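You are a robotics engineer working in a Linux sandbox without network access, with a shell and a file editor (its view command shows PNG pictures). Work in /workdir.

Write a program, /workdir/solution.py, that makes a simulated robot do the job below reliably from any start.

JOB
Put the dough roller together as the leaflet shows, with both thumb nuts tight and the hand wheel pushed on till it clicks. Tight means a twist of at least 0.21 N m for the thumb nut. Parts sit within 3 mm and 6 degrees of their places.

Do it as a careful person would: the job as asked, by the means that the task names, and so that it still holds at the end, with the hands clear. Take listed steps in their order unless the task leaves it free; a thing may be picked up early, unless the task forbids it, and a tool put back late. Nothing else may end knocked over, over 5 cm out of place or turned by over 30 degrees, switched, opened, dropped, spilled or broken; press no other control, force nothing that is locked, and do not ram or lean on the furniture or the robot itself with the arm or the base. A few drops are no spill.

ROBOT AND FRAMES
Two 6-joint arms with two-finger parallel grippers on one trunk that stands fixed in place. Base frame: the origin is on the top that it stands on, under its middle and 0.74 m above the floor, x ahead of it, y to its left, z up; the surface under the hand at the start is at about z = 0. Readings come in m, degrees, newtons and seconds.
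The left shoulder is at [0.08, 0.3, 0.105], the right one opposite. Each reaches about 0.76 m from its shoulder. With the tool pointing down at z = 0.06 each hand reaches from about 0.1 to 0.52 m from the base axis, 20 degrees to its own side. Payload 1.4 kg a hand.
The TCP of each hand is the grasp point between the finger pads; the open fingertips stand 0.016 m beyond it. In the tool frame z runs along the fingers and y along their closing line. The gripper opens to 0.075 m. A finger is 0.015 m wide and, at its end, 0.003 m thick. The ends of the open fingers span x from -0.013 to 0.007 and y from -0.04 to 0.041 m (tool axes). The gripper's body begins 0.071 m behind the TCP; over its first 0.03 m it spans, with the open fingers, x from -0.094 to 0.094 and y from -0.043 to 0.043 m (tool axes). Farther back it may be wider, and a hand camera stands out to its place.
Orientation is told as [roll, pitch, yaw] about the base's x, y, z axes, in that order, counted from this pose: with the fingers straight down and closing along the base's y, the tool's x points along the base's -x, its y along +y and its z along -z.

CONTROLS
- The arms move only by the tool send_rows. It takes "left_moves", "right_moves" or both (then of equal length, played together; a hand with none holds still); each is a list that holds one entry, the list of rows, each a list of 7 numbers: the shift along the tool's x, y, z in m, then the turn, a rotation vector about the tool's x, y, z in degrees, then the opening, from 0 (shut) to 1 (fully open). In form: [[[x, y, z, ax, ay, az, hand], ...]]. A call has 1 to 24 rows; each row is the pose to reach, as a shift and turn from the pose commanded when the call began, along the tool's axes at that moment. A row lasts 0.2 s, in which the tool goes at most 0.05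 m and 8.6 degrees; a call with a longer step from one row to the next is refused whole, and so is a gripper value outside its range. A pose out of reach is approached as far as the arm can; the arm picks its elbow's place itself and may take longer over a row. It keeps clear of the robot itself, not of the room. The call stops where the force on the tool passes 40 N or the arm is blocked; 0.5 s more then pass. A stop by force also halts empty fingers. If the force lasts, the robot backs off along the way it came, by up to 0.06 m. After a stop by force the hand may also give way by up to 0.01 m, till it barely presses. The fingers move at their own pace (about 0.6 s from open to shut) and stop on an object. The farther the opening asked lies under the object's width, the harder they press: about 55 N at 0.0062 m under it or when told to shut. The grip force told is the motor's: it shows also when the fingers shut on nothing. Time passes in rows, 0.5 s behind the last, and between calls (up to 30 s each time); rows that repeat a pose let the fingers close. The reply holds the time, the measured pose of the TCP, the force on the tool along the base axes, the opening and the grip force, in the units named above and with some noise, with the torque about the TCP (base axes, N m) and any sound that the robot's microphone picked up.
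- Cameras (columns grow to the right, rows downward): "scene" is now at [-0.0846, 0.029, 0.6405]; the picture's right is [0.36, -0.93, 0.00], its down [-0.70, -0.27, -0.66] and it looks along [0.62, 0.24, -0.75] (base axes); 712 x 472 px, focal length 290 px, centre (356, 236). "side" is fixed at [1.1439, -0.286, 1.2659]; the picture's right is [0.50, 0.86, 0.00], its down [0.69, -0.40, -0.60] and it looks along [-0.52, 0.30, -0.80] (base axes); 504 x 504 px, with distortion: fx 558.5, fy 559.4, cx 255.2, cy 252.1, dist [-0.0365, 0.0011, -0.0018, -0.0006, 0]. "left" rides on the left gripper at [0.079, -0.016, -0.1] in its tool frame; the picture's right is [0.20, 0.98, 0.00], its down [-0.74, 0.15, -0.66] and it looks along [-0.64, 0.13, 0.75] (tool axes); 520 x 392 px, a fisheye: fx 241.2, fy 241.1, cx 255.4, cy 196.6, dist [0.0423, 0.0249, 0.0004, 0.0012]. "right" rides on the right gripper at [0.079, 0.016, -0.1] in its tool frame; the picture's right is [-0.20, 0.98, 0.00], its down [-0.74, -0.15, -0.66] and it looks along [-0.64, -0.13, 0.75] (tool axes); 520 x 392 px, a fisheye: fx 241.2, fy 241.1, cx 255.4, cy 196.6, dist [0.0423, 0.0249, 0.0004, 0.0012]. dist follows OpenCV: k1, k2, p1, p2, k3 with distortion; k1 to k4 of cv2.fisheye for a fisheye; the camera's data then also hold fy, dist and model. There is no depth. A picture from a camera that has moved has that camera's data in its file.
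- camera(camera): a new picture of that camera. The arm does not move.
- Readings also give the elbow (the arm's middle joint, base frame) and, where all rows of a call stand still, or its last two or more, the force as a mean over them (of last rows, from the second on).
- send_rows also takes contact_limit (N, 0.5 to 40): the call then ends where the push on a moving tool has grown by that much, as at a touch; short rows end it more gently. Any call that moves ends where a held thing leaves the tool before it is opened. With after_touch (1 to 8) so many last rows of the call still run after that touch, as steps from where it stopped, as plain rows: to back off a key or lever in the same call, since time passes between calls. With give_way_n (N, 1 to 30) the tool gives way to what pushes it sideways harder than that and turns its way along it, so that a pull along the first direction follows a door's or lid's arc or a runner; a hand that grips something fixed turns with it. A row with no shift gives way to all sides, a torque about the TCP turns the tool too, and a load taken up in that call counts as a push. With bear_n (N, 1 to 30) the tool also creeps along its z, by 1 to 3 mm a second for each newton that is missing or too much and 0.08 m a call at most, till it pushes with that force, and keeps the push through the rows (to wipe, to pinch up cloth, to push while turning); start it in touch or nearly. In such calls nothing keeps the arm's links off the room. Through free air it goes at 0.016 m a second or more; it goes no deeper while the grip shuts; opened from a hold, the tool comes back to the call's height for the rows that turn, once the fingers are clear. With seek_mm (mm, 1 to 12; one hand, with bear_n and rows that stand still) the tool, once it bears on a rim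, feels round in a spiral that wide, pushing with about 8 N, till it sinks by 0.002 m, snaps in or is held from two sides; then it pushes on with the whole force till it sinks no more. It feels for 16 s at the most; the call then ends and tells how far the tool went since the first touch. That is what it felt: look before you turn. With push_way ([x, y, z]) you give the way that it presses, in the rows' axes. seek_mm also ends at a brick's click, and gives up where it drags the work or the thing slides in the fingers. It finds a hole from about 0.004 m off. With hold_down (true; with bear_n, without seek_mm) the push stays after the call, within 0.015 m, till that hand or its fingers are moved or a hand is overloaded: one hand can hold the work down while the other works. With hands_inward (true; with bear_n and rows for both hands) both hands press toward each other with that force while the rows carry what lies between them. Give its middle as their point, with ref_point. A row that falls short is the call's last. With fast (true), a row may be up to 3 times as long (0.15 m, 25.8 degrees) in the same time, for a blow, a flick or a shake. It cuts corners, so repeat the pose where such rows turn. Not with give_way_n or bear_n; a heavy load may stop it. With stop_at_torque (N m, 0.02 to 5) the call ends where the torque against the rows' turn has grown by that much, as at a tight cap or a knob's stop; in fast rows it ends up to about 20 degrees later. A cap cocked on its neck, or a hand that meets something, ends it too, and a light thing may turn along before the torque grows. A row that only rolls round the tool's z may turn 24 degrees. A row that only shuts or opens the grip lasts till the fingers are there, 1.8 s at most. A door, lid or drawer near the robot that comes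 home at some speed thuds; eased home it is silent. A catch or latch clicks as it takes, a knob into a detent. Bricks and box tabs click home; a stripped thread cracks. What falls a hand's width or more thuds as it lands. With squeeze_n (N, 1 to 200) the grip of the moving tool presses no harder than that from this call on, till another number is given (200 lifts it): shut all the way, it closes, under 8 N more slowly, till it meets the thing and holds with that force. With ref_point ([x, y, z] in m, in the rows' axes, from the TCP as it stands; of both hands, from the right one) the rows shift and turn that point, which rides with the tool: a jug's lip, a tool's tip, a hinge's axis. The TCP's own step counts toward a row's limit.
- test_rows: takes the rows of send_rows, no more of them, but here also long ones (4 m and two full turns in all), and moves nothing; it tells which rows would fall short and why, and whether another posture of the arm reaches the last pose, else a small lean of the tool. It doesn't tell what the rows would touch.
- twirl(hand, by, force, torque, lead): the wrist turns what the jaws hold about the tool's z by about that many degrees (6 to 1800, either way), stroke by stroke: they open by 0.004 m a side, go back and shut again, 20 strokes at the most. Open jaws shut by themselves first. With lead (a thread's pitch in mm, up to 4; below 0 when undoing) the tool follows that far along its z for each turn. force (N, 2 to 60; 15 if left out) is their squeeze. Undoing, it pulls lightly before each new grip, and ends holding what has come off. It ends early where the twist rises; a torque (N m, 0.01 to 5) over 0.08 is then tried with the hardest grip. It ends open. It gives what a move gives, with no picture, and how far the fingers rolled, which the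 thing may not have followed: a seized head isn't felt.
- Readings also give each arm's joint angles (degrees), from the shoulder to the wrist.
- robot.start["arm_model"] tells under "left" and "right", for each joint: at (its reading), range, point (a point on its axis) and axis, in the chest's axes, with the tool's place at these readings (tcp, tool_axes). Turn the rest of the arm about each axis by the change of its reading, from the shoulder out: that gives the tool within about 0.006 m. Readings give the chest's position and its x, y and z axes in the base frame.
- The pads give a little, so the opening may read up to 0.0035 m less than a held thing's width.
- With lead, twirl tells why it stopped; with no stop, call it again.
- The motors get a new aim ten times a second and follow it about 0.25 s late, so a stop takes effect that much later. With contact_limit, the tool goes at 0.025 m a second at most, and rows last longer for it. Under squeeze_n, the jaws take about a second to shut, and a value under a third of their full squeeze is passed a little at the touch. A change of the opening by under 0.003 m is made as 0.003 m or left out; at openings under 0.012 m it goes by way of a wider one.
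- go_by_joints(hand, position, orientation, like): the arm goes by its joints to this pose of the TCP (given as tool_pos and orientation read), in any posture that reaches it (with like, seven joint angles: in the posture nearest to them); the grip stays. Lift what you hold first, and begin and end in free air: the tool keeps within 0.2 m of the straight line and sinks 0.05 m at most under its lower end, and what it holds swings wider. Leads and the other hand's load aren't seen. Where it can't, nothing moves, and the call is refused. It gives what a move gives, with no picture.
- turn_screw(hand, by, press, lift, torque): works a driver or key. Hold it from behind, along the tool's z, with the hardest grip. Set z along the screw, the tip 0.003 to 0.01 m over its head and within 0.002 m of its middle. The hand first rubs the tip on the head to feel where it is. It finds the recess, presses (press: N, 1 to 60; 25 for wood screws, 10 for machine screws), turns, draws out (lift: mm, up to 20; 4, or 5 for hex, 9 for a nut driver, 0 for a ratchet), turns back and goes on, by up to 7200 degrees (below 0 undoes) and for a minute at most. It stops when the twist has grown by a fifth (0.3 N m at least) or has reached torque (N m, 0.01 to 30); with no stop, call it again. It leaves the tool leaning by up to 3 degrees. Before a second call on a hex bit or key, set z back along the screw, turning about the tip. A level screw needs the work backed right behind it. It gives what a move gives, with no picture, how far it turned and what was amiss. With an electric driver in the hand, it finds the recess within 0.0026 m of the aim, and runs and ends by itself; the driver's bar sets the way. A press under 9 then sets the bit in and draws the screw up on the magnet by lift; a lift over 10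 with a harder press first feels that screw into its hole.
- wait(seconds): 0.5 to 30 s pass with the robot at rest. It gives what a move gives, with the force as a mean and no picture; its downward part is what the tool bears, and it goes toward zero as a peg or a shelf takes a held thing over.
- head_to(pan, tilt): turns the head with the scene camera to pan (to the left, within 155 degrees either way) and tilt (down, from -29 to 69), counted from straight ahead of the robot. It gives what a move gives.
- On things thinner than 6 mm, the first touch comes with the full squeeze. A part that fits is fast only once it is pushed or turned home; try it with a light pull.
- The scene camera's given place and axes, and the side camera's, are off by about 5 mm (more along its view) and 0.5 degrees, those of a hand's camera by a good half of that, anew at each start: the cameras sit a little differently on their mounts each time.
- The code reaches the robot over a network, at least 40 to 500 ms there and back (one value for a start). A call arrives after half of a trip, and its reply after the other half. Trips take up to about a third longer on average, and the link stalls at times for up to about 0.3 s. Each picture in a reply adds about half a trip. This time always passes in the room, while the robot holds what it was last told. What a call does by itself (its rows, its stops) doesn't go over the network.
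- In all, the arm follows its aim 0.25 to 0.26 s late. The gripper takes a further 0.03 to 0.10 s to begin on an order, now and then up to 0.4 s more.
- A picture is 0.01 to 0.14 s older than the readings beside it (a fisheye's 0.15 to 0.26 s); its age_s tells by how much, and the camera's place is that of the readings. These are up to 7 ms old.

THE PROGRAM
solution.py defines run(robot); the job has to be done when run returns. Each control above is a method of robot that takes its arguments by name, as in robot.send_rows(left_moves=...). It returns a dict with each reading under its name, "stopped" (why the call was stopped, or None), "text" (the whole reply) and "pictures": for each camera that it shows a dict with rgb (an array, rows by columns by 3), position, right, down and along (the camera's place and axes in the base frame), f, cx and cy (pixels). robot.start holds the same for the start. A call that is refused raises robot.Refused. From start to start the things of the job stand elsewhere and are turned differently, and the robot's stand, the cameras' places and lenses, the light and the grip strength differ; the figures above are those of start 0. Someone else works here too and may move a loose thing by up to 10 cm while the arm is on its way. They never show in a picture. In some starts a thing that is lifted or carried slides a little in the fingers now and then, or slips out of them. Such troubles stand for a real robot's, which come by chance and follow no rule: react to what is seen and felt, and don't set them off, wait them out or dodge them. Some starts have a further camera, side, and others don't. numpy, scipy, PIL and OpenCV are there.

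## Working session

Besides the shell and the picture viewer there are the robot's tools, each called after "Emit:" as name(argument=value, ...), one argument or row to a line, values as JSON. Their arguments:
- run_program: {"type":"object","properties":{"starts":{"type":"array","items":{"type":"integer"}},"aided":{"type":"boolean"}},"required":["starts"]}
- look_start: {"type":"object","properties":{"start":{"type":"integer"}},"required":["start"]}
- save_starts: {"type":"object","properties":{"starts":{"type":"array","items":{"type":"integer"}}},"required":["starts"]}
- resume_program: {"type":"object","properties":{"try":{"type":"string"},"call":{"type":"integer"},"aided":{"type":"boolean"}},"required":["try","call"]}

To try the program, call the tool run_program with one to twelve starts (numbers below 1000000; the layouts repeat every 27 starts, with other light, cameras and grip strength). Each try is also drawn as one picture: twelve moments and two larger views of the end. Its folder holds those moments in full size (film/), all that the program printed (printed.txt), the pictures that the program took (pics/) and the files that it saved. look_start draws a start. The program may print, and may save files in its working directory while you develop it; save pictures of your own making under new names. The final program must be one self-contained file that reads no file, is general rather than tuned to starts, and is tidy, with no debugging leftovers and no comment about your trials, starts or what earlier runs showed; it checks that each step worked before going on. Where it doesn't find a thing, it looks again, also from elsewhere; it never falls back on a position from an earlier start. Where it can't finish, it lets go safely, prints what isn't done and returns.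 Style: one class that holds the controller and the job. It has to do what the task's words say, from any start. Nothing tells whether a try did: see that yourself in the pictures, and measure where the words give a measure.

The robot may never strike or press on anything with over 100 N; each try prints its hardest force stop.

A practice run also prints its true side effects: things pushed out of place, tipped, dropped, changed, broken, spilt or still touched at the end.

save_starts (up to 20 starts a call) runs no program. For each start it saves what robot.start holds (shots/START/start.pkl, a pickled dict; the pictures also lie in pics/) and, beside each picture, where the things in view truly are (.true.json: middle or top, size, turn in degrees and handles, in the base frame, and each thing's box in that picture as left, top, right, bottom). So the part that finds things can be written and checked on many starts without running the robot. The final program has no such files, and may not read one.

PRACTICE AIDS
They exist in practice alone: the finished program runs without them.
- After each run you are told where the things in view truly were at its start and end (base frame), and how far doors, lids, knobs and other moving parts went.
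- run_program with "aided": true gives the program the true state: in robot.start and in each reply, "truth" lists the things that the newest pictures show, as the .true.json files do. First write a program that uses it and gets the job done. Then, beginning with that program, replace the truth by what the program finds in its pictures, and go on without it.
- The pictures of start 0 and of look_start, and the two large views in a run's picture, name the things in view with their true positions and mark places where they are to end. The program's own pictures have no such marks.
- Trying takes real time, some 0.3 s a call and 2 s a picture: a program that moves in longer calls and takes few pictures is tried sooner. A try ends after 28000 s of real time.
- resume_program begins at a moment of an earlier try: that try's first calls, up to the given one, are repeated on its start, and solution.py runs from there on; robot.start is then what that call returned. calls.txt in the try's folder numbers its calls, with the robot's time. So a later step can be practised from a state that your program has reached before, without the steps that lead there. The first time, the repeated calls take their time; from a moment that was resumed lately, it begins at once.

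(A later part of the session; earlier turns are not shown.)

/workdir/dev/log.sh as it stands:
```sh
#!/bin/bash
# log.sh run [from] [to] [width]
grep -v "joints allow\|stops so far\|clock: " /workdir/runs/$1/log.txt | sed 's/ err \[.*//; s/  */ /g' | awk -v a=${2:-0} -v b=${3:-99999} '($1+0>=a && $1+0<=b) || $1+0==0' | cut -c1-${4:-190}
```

Emit:
run_program(
  starts=[30,32,33,36,37,38,39,42,43,44,45,53],
)

```text
start 30: the program ran to its end; ended at 828 s after 247 calls; force stops 0; side effects: dr lower is still touched; picture: runs/031_start30/film.png
truly, at the start (base frame, m): 
truly, at the end (base frame, m): 
  69 HUNT bearing [198.63 181.55  -0.22]
  79 HUNT bearing [221.78 255.62   0.  ]
 128 STOPPED send_rows stopped in row 22 (left hand): the arm was blocked; the commanded pose is now the measured one
 128 TEXT send_rows the left upper arm leant on something, up to 29 N
 129 LOST drive roller w 50.3 at [200.1  355.62 212.15]
 130 HUNT drive roller [199.4  355.1  212.97]
 131 TEXT send_rows heard: thud
Stopped: no drive roller was found. Not done: drive roller, block, block, upper roller, cap, cap, bridge, nut, nut, plate, plate, wheel.

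start 32: the program ran to its end; ended at 2738 s after 1008 calls; force stops 1, the hardest at 49 N; side effects: none; picture: runs/031_start32/film.png
truly, at the start (base frame, m): 
truly, at the end (base frame, m): bronze bush middle [0.297, 0.364, 0.06], turned 102.0 degrees; bronze bush middle [0.297, 0.364, 0.127], turned 102.0 degrees; gap block middle [0.297, 0.364, 0.094], turned -78.0 degrees; bronze bush middle [0.346, 0.139, 0.06], turned 102.0 degrees; bronze bush middle [0.346, 0.139, 0.127], turned 102.0 degrees; gap block middle [0.346, 0.138, 0.094], turned -78.0 degrees; long roller middle [0.322, 0.247, 0.069], turned 12.0 degrees; short roller middle [0.32, 0.258, 0.116], turned 12.0 degrees; top bridge middle [0.321, 0.251, 0.149], turned 102.0 degrees; feed board middle [0.388, 0.265, 0.084], turned -78.0 degrees; feed board middle [0.254, 0.236, 0.084], turned 102.0 degrees; thumb nut middle [0.373, 0.145, 0.155], turned 71.0 degrees; thumb nut middle [0.324, 0.369, 0.155], turned -15.0 degrees; hand wheel middle [0.355, 0.097, 0.069], turned 12.0 degrees; roller rest middle [0.154, 0.538, 0.011], turned -55.0 degrees; dough roller leaflet middle [0.49, 0.52, 0.133], turned -77.0 degrees
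  97 STOPPED send_rows stopped in row 22 (left hand): the arm was blocked; the commanded pose is now the measured one
  97 TEXT send_rows the left upper arm leant on something, up to 30 N
  98 TEXT go_by_joints the left upper arm leant on something, up to 5 N
  98 LOST drive roller w 52.0 at [177.48 406.09 209.44]
  99 HUNT drive roller [177.11 405.71 209.37]
 162 STOPPED send_rows stopped in row 6 (left hand): the held thing left the tool; the commanded pose is now the measured one
 163 LOST block w 0.0 at [ 403.54 -215.05   81.87]
 164 HUNT block [ 406.21 -222.55   42.93]
 239 HUNT block [ 404.64 -223.78   -1.04]
 292 STOPPED send_rows stopped in row 6 (left hand): the held thing left the tool; the commanded pose is now the measured one
 293 LOST block w 0.0 at [161.44 136.29  91.79]
 294 HUNT block [159.81 133.47  48.54]
 376 STOPPED send_rows stopped in row 3 (right hand): the arm was blocked; the commanded pose is now the measured one
 376 TEXT send_rows the right forearm leant on something, up to 18 N
 379 TEXT send_rows the right forearm leant on something, up to 15 N
 380 TEXT send_rows the right forearm leant on something, up to 23 N
 381 TEXT send_rows the right forearm leant on something, up to 18 N
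 382 TEXT send_rows the right forearm leant on something, up to 7 N
 383 TEXT send_rows the right forearm leant on something, up to 4 N
 720 tighten 0.54
 877 tighten 0.49
 954 STOPPED send_rows stopped in row 5 (left hand): the force on the tool passed its limit at 49 N (the readings are from after the stop); the commanded pose is now the measured one
 981 PUSH wheel [   0. -156.   70.]
1002 TEXT send_rows heard: snap

start 33: the program ran to its end; ended at 2206 s after 823 calls; force stops 0; side effects: none; picture: runs/031_start33/film.png
truly, at the start (base frame, m): 
truly, at the end (base frame, m): bronze bush middle [0.427, 0.011, 0.06], turned 85.0 degrees; bronze bush middle [0.445, 0.241, 0.127], turned -95.0 degrees; gap block middle [0.426, 0.011, 0.094], turned 85.0 degrees; bronze bush middle [0.445, 0.241, 0.06], turned -95.0 degrees; bronze bush middle [0.426, 0.01, 0.127], turned -95.0 degrees; gap block middle [0.445, 0.241, 0.094], turned 85.0 degrees; long roller middle [0.436, 0.122, 0.069], turned -5.0 degrees; short roller middle [0.435, 0.132, 0.116], turned -5.0 degrees; top bridge middle [0.435, 0.125, 0.149], turned -95.0 degrees; feed board middle [0.504, 0.12, 0.084], turned -95.0 degrees; feed board middle [0.367, 0.132, 0.084], turned -95.0 degrees; thumb nut middle [0.473, 0.238, 0.155], turned -77.0 degrees; thumb nut middle [0.454, 0.009, 0.155], turned -80.0 degrees; hand wheel middle [0.424, -0.032, 0.069], turned -5.0 degrees; roller rest middle [0.354, 0.389, 0.011], turned -99.0 degrees
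 512 tighten 0.49
 701 tighten 0.49
 802 PUSH wheel [   0. -156.   70.]
 817 TEXT send_rows heard: snap

start 36: the program ran to its end; ended at 1835 s after 796 calls; force stops 0; side effects: none; picture: runs/031_start36/film.png
truly, at the start (base frame, m): 
truly, at the end (base frame, m): bronze bush middle [0.419, 0.061, 0.06], turned 95.0 degrees; bronze bush middle [0.4, 0.29, 0.127], turned -85.0 degrees; gap block middle [0.42, 0.06, 0.094], turned -85.0 degrees; bronze bush middle [0.4, 0.29, 0.06], turned -85.0 degrees; bronze bush middle [0.42, 0.06, 0.127], turned -85.0 degrees; gap block middle [0.4, 0.29, 0.094], turned 95.0 degrees; long roller middle [0.41, 0.171, 0.069], turned 5.0 degrees; short roller middle [0.41, 0.182, 0.116], turned 5.0 degrees; top bridge middle [0.411, 0.175, 0.149], turned -85.0 degrees; feed board middle [0.478, 0.181, 0.084], turned -85.0 degrees; feed board middle [0.342, 0.169, 0.084], turned 95.0 degrees; thumb nut middle [0.428, 0.292, 0.155], turned -59.0 degrees; thumb nut middle [0.447, 0.063, 0.155], turned 56.0 degrees; hand wheel middle [0.423, 0.018, 0.069], turned 5.0 degrees; roller rest middle [0.299, 0.464, 0.011], turned -67.0 degrees
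 118 HUNT block [239.93 180.94  -0.22]
 482 tighten 0.49
 673 tighten 0.54
 775 PUSH wheel [   0. -156.   70.]
 790 TEXT send_rows heard: snap

start 37: the program ran to its end; ended at 2297 s after 947 calls; force stops 0; side effects: none; picture: runs/031_start37/film.png
truly, at the start (base frame, m): 
truly, at the end (base frame, m): bronze bush middle [0.42, 0.031, 0.06], turned -87.0 degrees; bronze bush middle [0.407, 0.26, 0.127], turned -87.0 degrees; gap block middle [0.407, 0.261, 0.094], turned -87.0 degrees; bronze bush middle [0.407, 0.261, 0.06], turned 93.0 degrees; bronze bush middle [0.42, 0.031, 0.127], turned -87.0 degrees; gap block middle [0.42, 0.031, 0.094], turned 93.0 degrees; long roller middle [0.414, 0.141, 0.069], turned 3.0 degrees; short roller middle [0.413, 0.151, 0.116], turned 3.0 degrees; top bridge middle [0.415, 0.145, 0.149], turned -87.0 degrees; feed board middle [0.482, 0.149, 0.084], turned -87.0 degrees; feed board middle [0.346, 0.141, 0.084], turned 93.0 degrees; thumb nut middle [0.436, 0.261, 0.155], turned 144.0 degrees; thumb nut middle [0.448, 0.032, 0.155], turned 54.0 degrees; hand wheel middle [0.421, -0.012, 0.069], turned 3.0 degrees; roller rest middle [0.375, 0.4, 0.011], turned -78.0 degrees
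 531 tighten 0.49
 803 tighten 0.54
 923 PUSH wheel [   0. -156.   70.]
 941 TEXT send_rows heard: snap

start 38: the program ran to its end; ended at 1710 s after 728 calls; force stops 0; side effects: none; picture: runs/031_start38/film.png
truly, at the start (base frame, m): 
truly, at the end (base frame, m): bronze bush middle [0.339, 0.366, 0.06], turned 101.0 degrees; bronze bush middle [0.34, 0.366, 0.127], turned 101.0 degrees; gap block middle [0.385, 0.14, 0.094], turned -79.0 degrees; bronze bush middle [0.384, 0.141, 0.06], turned -79.0 degrees; bronze bush middle [0.385, 0.141, 0.127], turned -79.0 degrees; gap block middle [0.34, 0.367, 0.094], turned 101.0 degrees; long roller middle [0.363, 0.249, 0.069], turned 11.0 degrees; short roller middle [0.362, 0.26, 0.116], turned 11.0 degrees; top bridge middle [0.362, 0.253, 0.149], turned 101.0 degrees; feed board middle [0.429, 0.266, 0.084], turned 101.0 degrees; feed board middle [0.295, 0.239, 0.084], turned 101.0 degrees; thumb nut middle [0.367, 0.371, 0.155], turned -108.0 degrees; thumb nut middle [0.412, 0.146, 0.155], turned -24.0 degrees; hand wheel middle [0.393, 0.098, 0.069], turned 11.0 degrees; roller rest middle [0.244, 0.487, 0.011], turned -76.0 degrees; dough roller leaflet middle [0.538, 0.502, 0.133], turned -74.0 degrees
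 426 STOPPED send_rows stopped in row 19 (left hand): the held thing left the tool; the commanded pose is now the measured one
 448 tighten 0.55
 615 tighten 0.52
 698 PUSH wheel [   0. -156.   70.]
 722 TEXT send_rows heard: snap

start 39: the program ran to its end; ended at 312 s after 130 calls; force stops 0; side effects: none; picture: runs/031_start39/film.png
truly, at the start (base frame, m): 
truly, at the end (base frame, m): 
T send_rows the left upper arm leant on something, up to 31 N
  80 LOST drive roller w 50.7 at [189.98 402.68 215.58]
  81 HUNT drive roller [190.51 403.01 216.09]
  82 TEXT send_rows the left upper arm leant on something, up to 4 N
  96 STOPPED send_rows stopped in row 22 (left hand): the arm was blocked; the commanded pose is now the measured one
  96 TEXT send_rows the left upper arm leant on something, up to 33 N
  96 TEXT send_rows hardest press of base, trunk or arm so far: 32 N
  97 TEXT go_by_joints the left upper arm leant on something, up to 5 N
  97 TEXT go_by_joints hardest press of base, trunk or arm so far: 32 N
  97 LOST drive roller w 50.1 at [180.21 387.1  217.05]
  98 TEXT send_rows hardest press of base, trunk or arm so far: 32 N
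  98 HUNT drive roller [183.91 390.08 216.39]
  99 TEXT send_rows hardest press of base, trunk or arm so far: 32 N
 101 TEXT send_rows hardest press of base, trunk or arm so far: 32 N
 102 TEXT send_rows hardest press of base, trunk or arm so far: 32 N
 104 TEXT send_rows hardest press of base, trunk or arm so far: 32 N
 105 TEXT send_rows hardest press of base, trunk or arm so far: 32 N
 107 TEXT send_rows hardest press of base, trunk or arm so far: 32 N
 108 TEXT send_rows hardest press of base, trunk or arm so far: 32 N
 109 TEXT send_rows hardest press of base, trunk or arm so far: 32 N
 110 TEXT head_to hardest press of base, trunk or arm so far: 32 N
 112 TEXT head_to hardest press of base, trunk or arm so far: 32 N
 114 TEXT send_rows hardest press of base, trunk or arm so far: 32 N
 115 TEXT send_rows hardest press of base, trunk or arm so far: 32 N
 116 HUNT drive roller [209.25 433.17  34.  ]
 117 TEXT send_rows hardest press of base, trunk or arm so far: 32 N
 118 TEXT send_rows hardest press of base, trunk or arm so far: 32 N
 120 TEXT send_rows hardest press of base, trunk or arm so far: 32 N
 121 TEXT send_rows hardest press of base, trunk or arm so far: 32 N
 123 TEXT send_rows hardest press of base, trunk or arm so far: 32 N
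 125 TEXT send_rows hardest press of base, trunk or arm so far: 32 N
 126 TEXT send_rows hardest press of base, trunk or arm so far: 32 N
 127 TEXT head_to hardest press of base, trunk or arm so far: 32 N
Stopped: no drive roller was found. Not done: drive roller, block, block, upper roller, cap, cap, bridge, nut, nut, plate, plate, wheel.
 129 TEXT send_rows hardest press of base, trunk or arm so far: 32 N
 130 TEXT send_rows hardest press of base, trunk or arm so far: 32 N

start 42: the program ran to its end; ended at 1552 s after 739 calls; force stops 0; side effects: none; picture: runs/031_start42/film.png
truly, at the start (base frame, m): 
truly, at the end (base frame, m): bronze bush middle [0.452, 0.319, 0.06], turned -94.0 degrees; bronze bush middle [0.453, 0.319, 0.127], turned -94.0 degrees; gap block middle [0.453, 0.319, 0.094], turned 86.0 degrees; bronze bush middle [0.436, 0.088, 0.06], turned -94.0 degrees; bronze bush middle [0.437, 0.089, 0.127], turned -92.0 degrees; gap block middle [0.437, 0.088, 0.094], turned 86.0 degrees; long roller middle [0.444, 0.2, 0.069], turned -4.0 degrees; short roller middle [0.446, 0.21, 0.116], turned -4.0 degrees; top bridge middle [0.444, 0.203, 0.149], turned -94.0 degrees; feed board middle [0.513, 0.199, 0.084], turned -94.0 degrees; feed board middle [0.376, 0.208, 0.084], turned 86.0 degrees; thumb nut middle [0.464, 0.087, 0.155], turned 125.0 degrees; thumb nut middle [0.48, 0.316, 0.155], turned -127.0 degrees; hand wheel middle [0.433, 0.046, 0.069], turned -4.0 degrees; roller rest middle [0.399, 0.478, 0.011], turned -91.0 degrees
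 445 tighten 0.58
 612 tighten 0.56
 716 PUSH wheel [   0. -156.   70.]
 733 TEXT send_rows heard: snap

start 43: the program ran to its end; ended at 2125 s after 986 calls; force stops 0; side effects: none; picture: runs/031_start43/film.png
truly, at the start (base frame, m): 
truly, at the end (base frame, m): bronze bush middle [0.441, 0.225, 0.06], turned 84.0 degrees; bronze bush middle [0.441, 0.225, 0.127], turned -97.0 degrees; gap block middle [0.415, -0.004, 0.094], turned -96.0 degrees; bronze bush middle [0.415, -0.004, 0.06], turned -97.0 degrees; bronze bush middle [0.415, -0.004, 0.127], turned 84.0 degrees; gap block middle [0.441, 0.225, 0.094], turned -96.0 degrees; long roller middle [0.428, 0.107, 0.069], turned -6.0 degrees; short roller middle [0.428, 0.117, 0.116], turned -6.0 degrees; top bridge middle [0.428, 0.11, 0.149], turned 84.0 degrees; feed board middle [0.496, 0.103, 0.084], turned -97.0 degrees; feed board middle [0.361, 0.118, 0.084], turned -96.0 degrees; thumb nut middle [0.469, 0.221, 0.155], turned -137.0 degrees; thumb nut middle [0.443, -0.007, 0.155], turned -125.0 degrees; hand wheel middle [0.411, -0.046, 0.069], turned -6.0 degrees; roller rest middle [0.362, 0.403, 0.011], turned -99.0 degrees
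 567 tighten 0.52
 752 tighten -0.04999999999999999
 794 tighten -0.04000000000000001
 832 STOPPED send_rows stopped in row 14 (right hand): the held thing left the tool; the commanded pose is now the measured one
 863 tighten 0.5
 964 PUSH wheel [   0. -156.   70.]
 980 TEXT send_rows heard: snap

start 44: the program ran to its end; ended at 1865 s after 849 calls; force stops 0; side effects: none; picture: runs/031_start44/film.png
truly, at the start (base frame, m): 
truly, at the end (base frame, m): bronze bush middle [0.435, 0.183, 0.06], turned -99.0 degrees; bronze bush middle [0.401, -0.045, 0.127], turned -99.0 degrees; gap block middle [0.435, 0.183, 0.094], turned -99.0 degrees; bronze bush middle [0.401, -0.046, 0.06], turned 82.0 degrees; bronze bush middle [0.435, 0.183, 0.127], turned 81.0 degrees; gap block middle [0.401, -0.046, 0.094], turned -98.0 degrees; long roller middle [0.418, 0.064, 0.069], turned -8.0 degrees; short roller middle [0.419, 0.075, 0.116], turned -8.0 degrees; top bridge middle [0.418, 0.068, 0.149], turned 81.0 degrees; feed board middle [0.485, 0.058, 0.084], turned -99.0 degrees; feed board middle [0.35, 0.078, 0.084], turned -98.0 degrees; thumb nut middle [0.463, 0.178, 0.155], turned -1.0 degrees; thumb nut middle [0.428, -0.05, 0.155], turned -153.0 degrees; hand wheel middle [0.396, -0.088, 0.069], turned -8.0 degrees; roller rest middle [0.363, 0.327, 0.011], turned -94.0 degrees
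 207 HUNT cap [ 274.18 -133.66    0.31]
 482 tighten 0.55
 681 tighten 0.53
 827 PUSH wheel [   0. -156.   70.]
 843 TEXT send_rows heard: snap

start 45: the program ran to its end; ended at 1874 s after 795 calls; force stops 0; side effects: none; picture: runs/031_start45/film.png
truly, at the start (base frame, m): 
truly, at the end (base frame, m): bronze bush middle [0.427, 0.027, 0.06], turned 89.0 degrees; bronze bush middle [0.432, 0.257, 0.127], turned -91.0 degrees; gap block middle [0.427, 0.027, 0.094], turned 89.0 degrees; bronze bush middle [0.432, 0.257, 0.06], turned 89.0 degrees; bronze bush middle [0.427, 0.027, 0.127], turned -91.0 degrees; gap block middle [0.432, 0.257, 0.094], turned 89.0 degrees; long roller middle [0.43, 0.138, 0.069], turned -1.0 degrees; short roller middle [0.431, 0.148, 0.116], turned -1.0 degrees; top bridge middle [0.43, 0.142, 0.149], turned 89.0 degrees; feed board middle [0.498, 0.14, 0.084], turned -91.0 degrees; feed board middle [0.361, 0.143, 0.084], turned 89.0 degrees; thumb nut middle [0.455, 0.026, 0.155], turned 171.0 degrees; thumb nut middle [0.46, 0.256, 0.155], turned -46.0 degrees; hand wheel middle [0.427, -0.016, 0.069], turned -1.0 degrees; roller rest middle [0.371, 0.433, 0.011], turned -78.0 degrees
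 463 tighten 0.51
 650 tighten 0.49
 772 PUSH wheel [   0. -156.   70.]
 789 TEXT send_rows heard: snap

start 53: the program ran to its end; ended at 2224 s after 859 calls; force stops 0; side effects: none; picture: runs/031_start53/film.png
truly, at the start (base frame, m): 
truly, at the end (base frame, m): bronze bush middle [0.359, 0.194, 0.06], turned -104.0 degrees; bronze bush middle [0.359, 0.194, 0.127], turned -104.0 degrees; gap block middle [0.359, 0.194, 0.094], turned -104.0 degrees; bronze bush middle [0.304, -0.03, 0.06], turned -104.0 degrees; bronze bush middle [0.304, -0.029, 0.127], turned -104.0 degrees; gap block middle [0.304, -0.029, 0.094], turned -104.0 degrees; long roller middle [0.331, 0.078, 0.069], turned -14.0 degrees; short roller middle [0.333, 0.088, 0.116], turned -14.0 degrees; top bridge middle [0.331, 0.082, 0.149], turned 76.0 degrees; feed board middle [0.265, 0.098, 0.084], turned -104.0 degrees; feed board middle [0.397, 0.066, 0.084], turned 76.0 degrees; thumb nut middle [0.331, -0.036, 0.155], turned -67.0 degrees; thumb nut middle [0.386, 0.187, 0.155], turned 97.0 degrees; hand wheel middle [0.295, -0.071, 0.069], turned -14.0 degrees; roller rest middle [0.324, 0.367, 0.011], turned -87.0 degrees; flour tin middle [0.447, -0.472, 0.091], turned -104.0 degrees
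 449 STOPPED send_rows stopped in row 19 (left hand): the held thing left the tool; the commanded pose is now the measured one
 456 STOPPED send_rows stopped in row 20 (left hand): the held thing left the tool; the commanded pose is now the measured one
 469 tighten 0.59
 674 tighten 0.54
 798 PUSH wheel [   0. -156.   70.]
 830 PUSH wheel [   0. -156.   70.]
 853 TEXT send_rows heard: snap
```

```bash
cd /workdir; grep -h END runs/031_*/log.txt; dev/log.sh 031_start32 150 300 170 | grep -v "hardest\|sight .* built\|route\|let_go\|trim False" | head -120
```

```text
 247 END fitted 2 clock 827.8 real 1608
1008 END fitted 14 clock 2738.1 real 5171
 823 END fitted 14 clock 2205.9 real 4523
 796 END fitted 14 clock 1834.6 real 3622
 947 END fitted 14 clock 2296.7 real 4831
 728 END fitted 14 clock 1709.7 real 3458
 130 END fitted 2 clock 311.8 real 662
 739 END fitted 14 clock 1551.9 real 3205
 986 END fitted 14 clock 2125.4 real 4463
 849 END fitted 14 clock 1865.4 real 4058
 795 END fitted 14 clock 1873.8 real 3941
 859 END fitted 14 clock 2224.0 real 4548
 0 sight left frame q 0.77 n 1078 [-0.16 -0.38 0.03 -0.05 -0.02 0.01]
 150 sight right block q 0.93 n 191 [ 0.55 -1.98 -0.13 -0.34 -0.03 -1.76]
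 150 confirm True block True [543.41 -30.39 -0.13] up [0.01 0. 1. ]
 150 look_at block [ 403.4 -216.51 0. ]
 153 sight right block q 0.96 n 177 [-4.05 -1.17 -0.47 -0.63 0.07 1.37]
 153 confirm True block True [ 399.35 -217.68 -0.47] up [ 0.01 -0. 1. ]
 153 chose merit -1.5 reach 0.0 in 3.0 s
 153 pick left block at [ 399.35 -217.68 -0.47] yaw -69 merit -1.55 z [ 0.71 0. -0.71] up [ 0.01 -0. 1. ] stop None
 158 sight left block q 0.87 n 301 [ 4.36 -2.43 0.92 -1.22 -0.23 -0.64]
 158 confirm True block True [ 403.71 -220.1 0.45] up [ 0.03 -0.01 1. ]
 162 STOPPED send_rows stopped in row 6 (left hand): the held thing left the tool; the commanded pose is now the measured one
 163 LOST block w 0.0 at [ 403.54 -215.05 81.87]
 164 HUNT block [ 406.21 -222.55 42.93]
 164 look_at block [ 406.21 -222.55 0. ]
 170 known wheel(416,-74) plate(173,-67) plate(522,151) beari(320,13) beari(319,-65) nut(277,-188) nut(378,65) bridg(153,766) upper(130,568) block(543,-30) block(406,-225
 170 chose merit -2.1 reach 0.0 in 0.8 s
 170 pick right block at [ 406.34 -225.84 -0.49] yaw -68 merit -2.07 z [ 0.17 0. -0.98] up [ 0.01 -0.01 1. ] stop (array([0.16, 0.14]), array([0., 0., 1.]))
 173 sight right block q 0.93 n 235 [-1.82 1.46 -0.2 -0.67 0.6 -0.18]
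 173 confirm True block True [ 404.51 -224.38 -0.69] up [ 0.01 -0.02 1. ]
 176 trim True [-4.31 7.18 -3.95 -1.65 0.45 1.19] -> [-1.53 7.51 -1.21 -0.77 -0.37 0.95]
 179 trim True [-3.67 7.25 -1.85 -0.43 0.2 1.36] -> [-2.47 8.63 -0.81 -0.38 -0.21 1.43]
 180 picked False F [ 1. 1. -1.] w 41.1
 180 chose merit -2.2 reach -0.0 in 0.7 s
 180 pick right block at [ 404.51 -224.38 -0.69] yaw -68 merit -2.16 z [ 0. 0. -1.] up [ 0.01 -0.02 1. ] stop (array([0.16, 0.14]), array([0., 0., 1.]))
 183 sight right block q 0.85 n 199 [ 1.38 -0.96 -0.05 0.92 -0.45 0.33]
 183 confirm True block True [ 405.89 -225.34 -0.75] up [ 0. -0.01 1. ]
 186 trim True [ 0.03 7.58 0.74 -0.52 -0.44 1.15] -> [-1.18 10.51 0.53 -0.15 -0.28 1.53]
 189 trim True [-3.43 9.37 -2.53 -0.17 0.58 1.53] -> [-0.9 7.44 0. -0.87 -0.37 1.37]
 190 picked False F [-0. 1. 0.] w 41.1
 190 chose merit -2.3 reach -0.2 in 0.6 s
 190 pick right block at [543.41 -30.39 -0.13] yaw -95 merit -2.33 z [-0.64 0. -0.77] up [0.01 0. 1. ] stop (array([0.2 , 0.02]), array([0., 0., 1.]))
 193 sight right block q 0.83 n 300 [-1.67 0.87 -0.93 0.59 0.2 -0.2 ]
 193 confirm True block True [541.73 -29.52 -1.06] up [-0. -0. 1.]
 196 trim True [-3.25 10.49 6.58 -0.39 -1.26 1.3 ] -> [-9.79 10.15 -2.72 -0.4 0.02 1.72]
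 199 trim True [-9.69 9.54 -3.24 -0.36 0.62 1.64] -> [ -6.71 8.12 -11.92 -0.99 0.56 1.1 ]
 200 picked False F [-1. 0. 0.] w 41.1
 200 chose merit -2.5 reach -0.2 in 0.7 s
 200 pick right block at [ 405.89 -225.34 -0.75] yaw -68 merit -2.54 z [-0.42 0. -0.91] up [ 0. -0.01 1. ] stop (array([0.16, 0.06]), array([0., 0., 1.]))
 202 sight right block q 0.88 n 252 [-2.03 3.05 -0.2 0.49 0.1 0.34]
 202 confirm True block True [ 403.86 -222.29 -0.95] up [-0.01 -0.01 1. ]
 205 trim True [ 0.25 6.33 2.43 -0.71 -0.7 1.2 ] -> [ 1.41 8.65 2.4 -0.12 -0.83 0.91]
 208 trim True [-0.57 9.59 2.77 0.49 -0.67 1.25] -> [-1.13 9.18 1.61 -0.02 -0.3 0.92]
 209 picked False F [-1. 1. 0.] w 41.1
 209 chose merit -2.9 reach -0.2 in 0.8 s
 209 pick right block at [ 403.86 -222.29 -0.95] yaw -67 merit -2.88 z [-0.17 0. -0.98] up [-0.01 -0.01 1. ] stop (array([0.2 , 0.06]), array([0., 0., 1.]))
 212 sight right block q 0.89 n 184 [-1.64 -0.31 0.04 -0.92 0.85 -0.31]
 212 confirm True block True [ 402.22 -222.6 -0.91] up [ 0. -0.03 1. ]
 215 trim True [-1.65 8.23 2.01 0.12 0.02 1.47] -> [-1.86 8.44 1.82 0.17 0.15 1.18]
 218 trim True [-1.45 5.12 0.6 -0.85 -0.49 1.69] -> [-0.9 7.91 1.49 -0.33 -0.48 1.34]
 219 picked False F [0. 1. 0.] w 41.1
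 219 chose merit -3.1 reach -1.0 in 0.8 s
 219 pick right block at [ 402.22 -222.6 -0.91] yaw -68 merit -3.09 z [ 0. 0.34 -0.94] up [ 0. -0.03 1. ] stop (array([0.16, 0.14]), array([0., 0., 1.]))
 221 sight right block q 0.98 n 204 [ 2.41 -1.18 -0.13 0.63 -1.4 -0.02]
 221 confirm True block True [ 404.64 -223.78 -1.04] up [ 0. -0. 1.]
 224 trim True [-2.34 7.22 -1.26 -0.98 0.2 1.74] -> [-4.29 7.96 -1.02 -1.18 0.45 2.01]
 227 trim True [-17.84 3.72 -12.04 -1.67 4.03 1.68] -> [-0.42 9.51 1.47 -0.51 -1.23 1.61]
 228 picked False F [-3. 1. -1.] w 57.1
 228 chose merit -3.1 reach -1.1 in 0.8 s
 228 pick right block at [541.73 -29.52 -1.06] yaw -95 merit -3.12 z [ 0. 0.5 -0.87] up [-0. -0. 1.] stop (array([0.16, 0.14]), array([0., 0., 1.]))
 230 sight right block q 0.96 n 277 [ 6.05 0.24 0.71 -0.52 -1.03 5.59]
 230 confirm True block True [547.79 -29.28 -0.35] up [0. 0.01 1. ]
 233 trim True [-1.76 8.79 -1.49 -0.43 -0.52 1.41] -> [-4.25 9.02 -3.37 -0.17 0.17 1.34]
 236 trim True [-4.3 7.46 -2.62 -0.62 -0.24 0.8 ] -> [-5.56 9.87 -2.75 -0.19 0.06 1.15]
 237 picked False F [-5. -3. -2.] w 57.1
 237 chose merit -3.2 reach -0.9 in 0.8 s
 237 pick right block at [ 404.64 -223.78 -1.04] yaw -68 merit -3.16 z [ 0.42 -0. -0.91] up [ 0. -0. 1.] stop (array([0.16, 0.06]), array([0., 0., 1.]))
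 239 sight right block q 0.13 n 19 None
 239 confirm False block True [ 404.64 -223.78 -1.04] up [ 0. -0. 1.]
 239 picked False F [-1. -0. -2.] w 41.1
 239 HUNT block [ 404.64 -223.78 -1.04]
 239 look_at block [ 404.64 -223.78 0. ]
 241 known wheel(416,-74) plate(173,-67) plate(522,151) beari(320,13) beari(319,-65) nut(277,-188) nut(378,65) bridg(153,766) upper(130,568) block(547,-29) block(406,-216
 241 chose merit -3.9 reach -0.2 in 0.4 s
 241 pick right block at [547.79 -29.28 -0.35] yaw -90 merit -3.87 z [-0.42 0. -0.91] up [0. 0.01 1. ] stop (array([0.12, 0.1 ]), array([0., 0., 1.]))
 244 sight right block q 0.93 n 161 [ 2.42 -8.34 0.03 -1.95 1.91 1.07]
 244 confirm True block True [550.21 -37.62 -0.31] up [ 0.04 -0.02 1. ]
 246 REACH ['right hand out of reach, approached as far as the arm can: row 5 (row 5: joint 4 at its end (1 is at the shoulder); short by 0.008 m and 2.0 degrees)']
 247 trim True [-7.94 8.49 -1.48 -0.52 1.26 0.96] -> [-10.52 13.26 -2.79 -0.84 1.52 1.29]
 250 trim True [ 5.35 -0.64 6.6 1.89 -0.45 -0.01] -> [ 1.18 0.92 -1.7 0.65 0.23 0.34]
 252 picked True F [ 3. 1. -2.] w 24.8
 252 put_down
 255 held q 0.82 n 151 [ 3.14 -0.39 -4.01 0.32 2.57 -0.03]
 260 chose merit -1.6 reach -0.0 in 0.1 s
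 260 pick left block at [115.03 94.99 -0.22] yaw 0 merit -1.65 z [-0.26 0. -0.97] up [0. 0. 1.] stop None
 265 sight left block q 0.84 n 218 [ 1.37 -3.62 0.41 -0.51 1.69 -0.02]
 265 confirm True block True [116.4 91.37 0.19] up [-0.03 -0.01 1. ]
 265 picked False F [-1. 3. -1.] w 41.1
 265 chose merit -2.1 reach -0.0 in 0.4 s
 265 pick right block at [116.4 91.37 0.19] yaw -0 merit -2.07 z [ 0.17 0. -0.98] up [-0.03 -0.01 1. ] stop (array([0.16, 0.14]), array([0., 0., 1.]))
 270 sight right block q 0.93 n 252 [ 2.72 2.79 0.74 0.35 -1.23 -0.13]
 270 confirm True block True [119.12 94.16 0.93] up [-0.01 -0. 1. ]
 273 trim True [ 0.41 1.85 2.01 0.45 -0.05 0.26] -> [-0.53 -0.15 -0.78 -0.24 0.12 -0.36]
 275 picked True F [ 0. -1. -2.] w 24.8
 275 put_down
 277 held q 0.84 n 241 [ 1.75 -0.19 -1.32 -0.1 0.32 0.53]
 282 chose merit -0.6 reach -0.0 in 0.1 s
 282 pick left block at [159.09 138.82 -0.22] yaw 45 merit -0.57 z [-0.34 0. -0.94] up [0. 0. 1.] stop None
 287 sight left block q 0.84 n 226 [-0.91 -4.22 0.24 -1.13 1.18 -0.06]
 287 confirm True block True [158.18 134.6 0.02] up [-0.03 0. 1. ]
 290 trim True [ 0.78 0.25 2.24 -0.4 -0.41 0.06] -> [ 0.12 1.55 -1.76 0.53 0.49 0.12]
 292 STOPPED send_rows stopped in row 6 (left hand): the held thing left the tool; the commanded pose is now the measured one
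 293 LOST block w 0.0 at [161.44 136.29 91.79]
 294 HUNT block [159.81 133.47 48.54]
 294 look_at block [159.81 133.47 0. ]
 299 known wheel(416,-74) plate(173,-67) plate(522,151) beari(320,13) beari(319,-65) nut(277,-188) nut(378,65) bridg(153,766) upper(130,568) block(406,-216) block(155,115
 299 chose merit -1.0 reach -1.0 in 0.1 s
 299 pick right block at [ 406.56 -216.67 13.1 ] yaw -24 merit -1.01 z [-0. -0.81 -0.59] up [-0.02 1. 0.01] stop (array([ 0.36, -0.3 ]), array([0., 0., 1.]))
```

```bash
cd /workdir && dev/log.sh 031_start32 365 392 200 | grep -v "hardest"; echo; dev/log.sh 031_start32 935 965 200 | grep -v "hardest"; grep tins runs/031_start32/log.txt
```

```text
 0 sight left frame q 0.77 n 1078 [-0.16 -0.38 0.03 -0.05 -0.02 0.01]
 367 sight right block q 0.97 n 214 [0.87 0.34 0.57 0.93 0.57 0.02]
 367 confirm True block True [156.66 115.92 49.59] up [-0. 0.03 -1. ]
 369 trim True [-3.19 -1.29 -4.69 -0.24 0.98 0.68] -> [-2.05 -0.33 -3.49 -0.19 0.63 0.19]
 372 trim True [-0.23 -0.89 -3.42 -0.3 0.32 0.06] -> [-0.87 -0.07 -0.35 0.13 0.18 0.12]
 374 picked True F [2. 2. 0.] w 40.1
 374 put_down
 374 route right 3 to [ 29. 29. 103. 71. -38. -53.]
 376 STOPPED send_rows stopped in row 3 (right hand): the arm was blocked; the commanded pose is now the measured one
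 376 TEXT send_rows the right forearm leant on something, up to 18 N
 378 held q 0.98 n 159 [-0.59 -0.13 -0.03 0.03 -0.78 -0.05]
 379 TEXT send_rows the right forearm leant on something, up to 15 N
 380 TEXT send_rows the right forearm leant on something, up to 23 N
 380 let_go
 381 TEXT send_rows the right forearm leant on something, up to 18 N
 382 TEXT send_rows the right forearm leant on something, up to 7 N
 383 TEXT send_rows the right forearm leant on something, up to 4 N
 383 look_at block [ 374.01 -273.34 12.48]
 383 route right 3 to [-23. 18. 107. 43. 48. 32.]
 386 sight right block q 0.74 n 200 [ 13.34 -4.52 -0.36 -0.43 0.42 -20.37]
 386 confirm True block True [ 387.34 -277.85 12.12] up [ 0.01 -1. 0.01]
 386 chose merit -1.0 reach -1.0 in 1.3 s
 386 pick right block at [ 387.34 -277.85 12.12] yaw 159 merit -1.01 z [ 0. 0.81 -0.59] up [ 0.01 -1. 0.01] stop (array([ 0.36, -0.3 ]), array([0., 0., 1.]))
 386 route right 1 to [-26. 12. 116. 54. 35. 82.]
 388 sight right block q 0.98 n 132 [-0.04 -0.14 -0.11 0.51 0.57 -0.19]
 388 confirm True block True [ 387.31 -277.99 12.02] up [ 0.02 -1. 0. ]
 390 trim True [ 6.86 -3.65 7.54 -0.68 -1.06 -0.54] -> [-0.37 -0.48 2.39 0.42 0.79 0.57]
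 392 trim True [ 5.9 -2.82 5.26 -0.66 -0.98 -0.58] -> [ 0.79 -0.84 0.65 0.01 0.25 0.21]

 0 sight left frame q 0.77 n 1078 [-0.16 -0.38 0.03 -0.05 -0.02 0.01]
 937 trim True [ 3.21 -1.25 -8.18 -1. -1.59 0.03] -> [-1.64 0.61 -0.66 -1.63 -2.68 -0.11]
 938 held q 0.91 n 224 [ 0.11 0. -0.01 0.21 -0.06 0.03]
 938 sight left built q 0.80 n 442 [-0.01 0. -0.01 0. 0. -0. ]
 941 trim True [-2.97 0.49 -0.24 -1.7 -2.28 -0.18] -> [-0.15 1.05 -0.68 -0.48 -3.04 0.49]
 942 held q 0.86 n 213 [ 0.04 0.03 0.08 0.16 -0.06 0.04]
 942 sight left built q 0.80 n 365 [ 0. 0. 0. -0. -0. 0.]
 945 trim True [ 0.27 1.59 -0.5 -0.54 -3.02 0.66] -> [-0.51 -0.92 0.04 -1.3 -2.92 -0.19]
 946 held q 0.88 n 219 [-0.76 0.04 0.15 -0.27 0.2 -0.06]
 946 sight left built q 0.83 n 444 [-0.01 -0. -0. 0. 0. -0. ]
 949 trim True [-0.98 -2.05 0.51 -1.06 -3.02 -0.26] -> [ 2.02 -0.16 -4.96 -0.18 -2.2 -0.01]
 949 let_down from [-1.62 0.11 22.17 -0.06 0.43 0.01]
 951 held q 0.85 n 208 [ 0.93 -0.05 -0.35 -0.13 1.06 0.11]
 951 sight left built q 0.79 n 367 [-0. -0. -0. 0. 0. -0.]
 951 let_down True at [-1.21 0.35 2.33 0.01 6.28 -0.19] F [0. 0. 2.] w 53.7
 951 let_go
 954 STOPPED send_rows stopped in row 5 (left hand): the force on the tool passed its limit at 49 N (the readings are from after the stop); the commanded pose is now the measured one
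 957 put True
 958 sight left built q 0.75 n 365 [-0.01 0.01 0.01 -0. 0. -0. ]
 958 inspect plate q [0.92 0.93 0.3 ] n 258 [-0.34 0.2 -3.58 0.24 -0.68 -0.11]
 958 check True
 958 ===== wheel [ 0. -147. 70.] clock 2603.2 real 4871
 958 chose merit -1.1 reach -0.0 in 0.1 s
 958 pick left wheel at [416.38 -74.11 52. ] yaw 3 merit -1.09 z [ 0.77 0. -0.64] up [0. 0. 1.] stop None
 958 route left 5 to [-59. 33. 74. 48. 42. -46.]
 961 sight left wheel q 0.76 n 210 [-0.62 0.13 0.58 -0.65 -0.04 2.24]
 961 confirm True wheel True [415.76 -73.98 52.58] up [-0. -0.01 1. ]
 962 trim False [ 0.07 -0.25 0.34 -0.21 0.18 0.73] -> [ 0.07 -0.25 0.34 -0.21 0.18 0.73]
 963 trim False [ 0.31 -0.84 -0.87 -0.2 0.07 0.24] -> [ 0.31 -0.84 -0.87 -0.2 0.07 0.24]
 965 picked True F [ 0. -1. -3.] w 15.6
 965 put_in
 965 route left 1 to [-64. 8. 128. 14. 65. -50.]
   9   tins [array([ 667., -194.]), array([ 494., -599.])]
  11   tins [array([ 667., -194.]), array([ 494., -599.])]
  17   tins [array([ 667., -194.]), array([ 494., -599.])]
 110       tins [array([ 667., -194.]), array([ 494., -599.])]
 112       tins [array([ 667., -194.]), array([ 494., -599.])]
 118       tins [array([ 667., -194.]), array([ 494., -599.])]
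```

```bash
cd /workdir && wc -l src/*
```

```text
   152 src/a_geom.py
   142 src/b_shape.py
    88 src/c_models.py
   323 src/d_vision.py
   144 src/e_hand.py
   308 src/f_control.py
   247 src/g_job.py
   430 src/h_work.py
  1834 total
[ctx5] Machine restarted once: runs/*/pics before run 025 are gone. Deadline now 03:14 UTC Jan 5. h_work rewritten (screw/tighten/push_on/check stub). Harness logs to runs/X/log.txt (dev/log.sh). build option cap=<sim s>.
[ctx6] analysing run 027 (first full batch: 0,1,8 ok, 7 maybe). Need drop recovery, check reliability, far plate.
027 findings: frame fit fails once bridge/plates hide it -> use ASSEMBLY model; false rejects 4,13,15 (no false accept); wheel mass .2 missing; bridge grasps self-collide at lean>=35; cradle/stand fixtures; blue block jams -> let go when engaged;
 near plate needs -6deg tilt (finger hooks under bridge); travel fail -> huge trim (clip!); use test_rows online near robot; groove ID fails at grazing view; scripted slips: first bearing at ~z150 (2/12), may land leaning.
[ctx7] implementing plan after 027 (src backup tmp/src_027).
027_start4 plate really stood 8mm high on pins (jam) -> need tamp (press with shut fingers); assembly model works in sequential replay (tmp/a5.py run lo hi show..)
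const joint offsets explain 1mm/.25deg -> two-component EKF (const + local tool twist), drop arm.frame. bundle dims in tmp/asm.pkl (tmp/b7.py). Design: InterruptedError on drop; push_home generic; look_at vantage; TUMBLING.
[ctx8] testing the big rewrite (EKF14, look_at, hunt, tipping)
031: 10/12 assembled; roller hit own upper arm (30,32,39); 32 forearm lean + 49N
```

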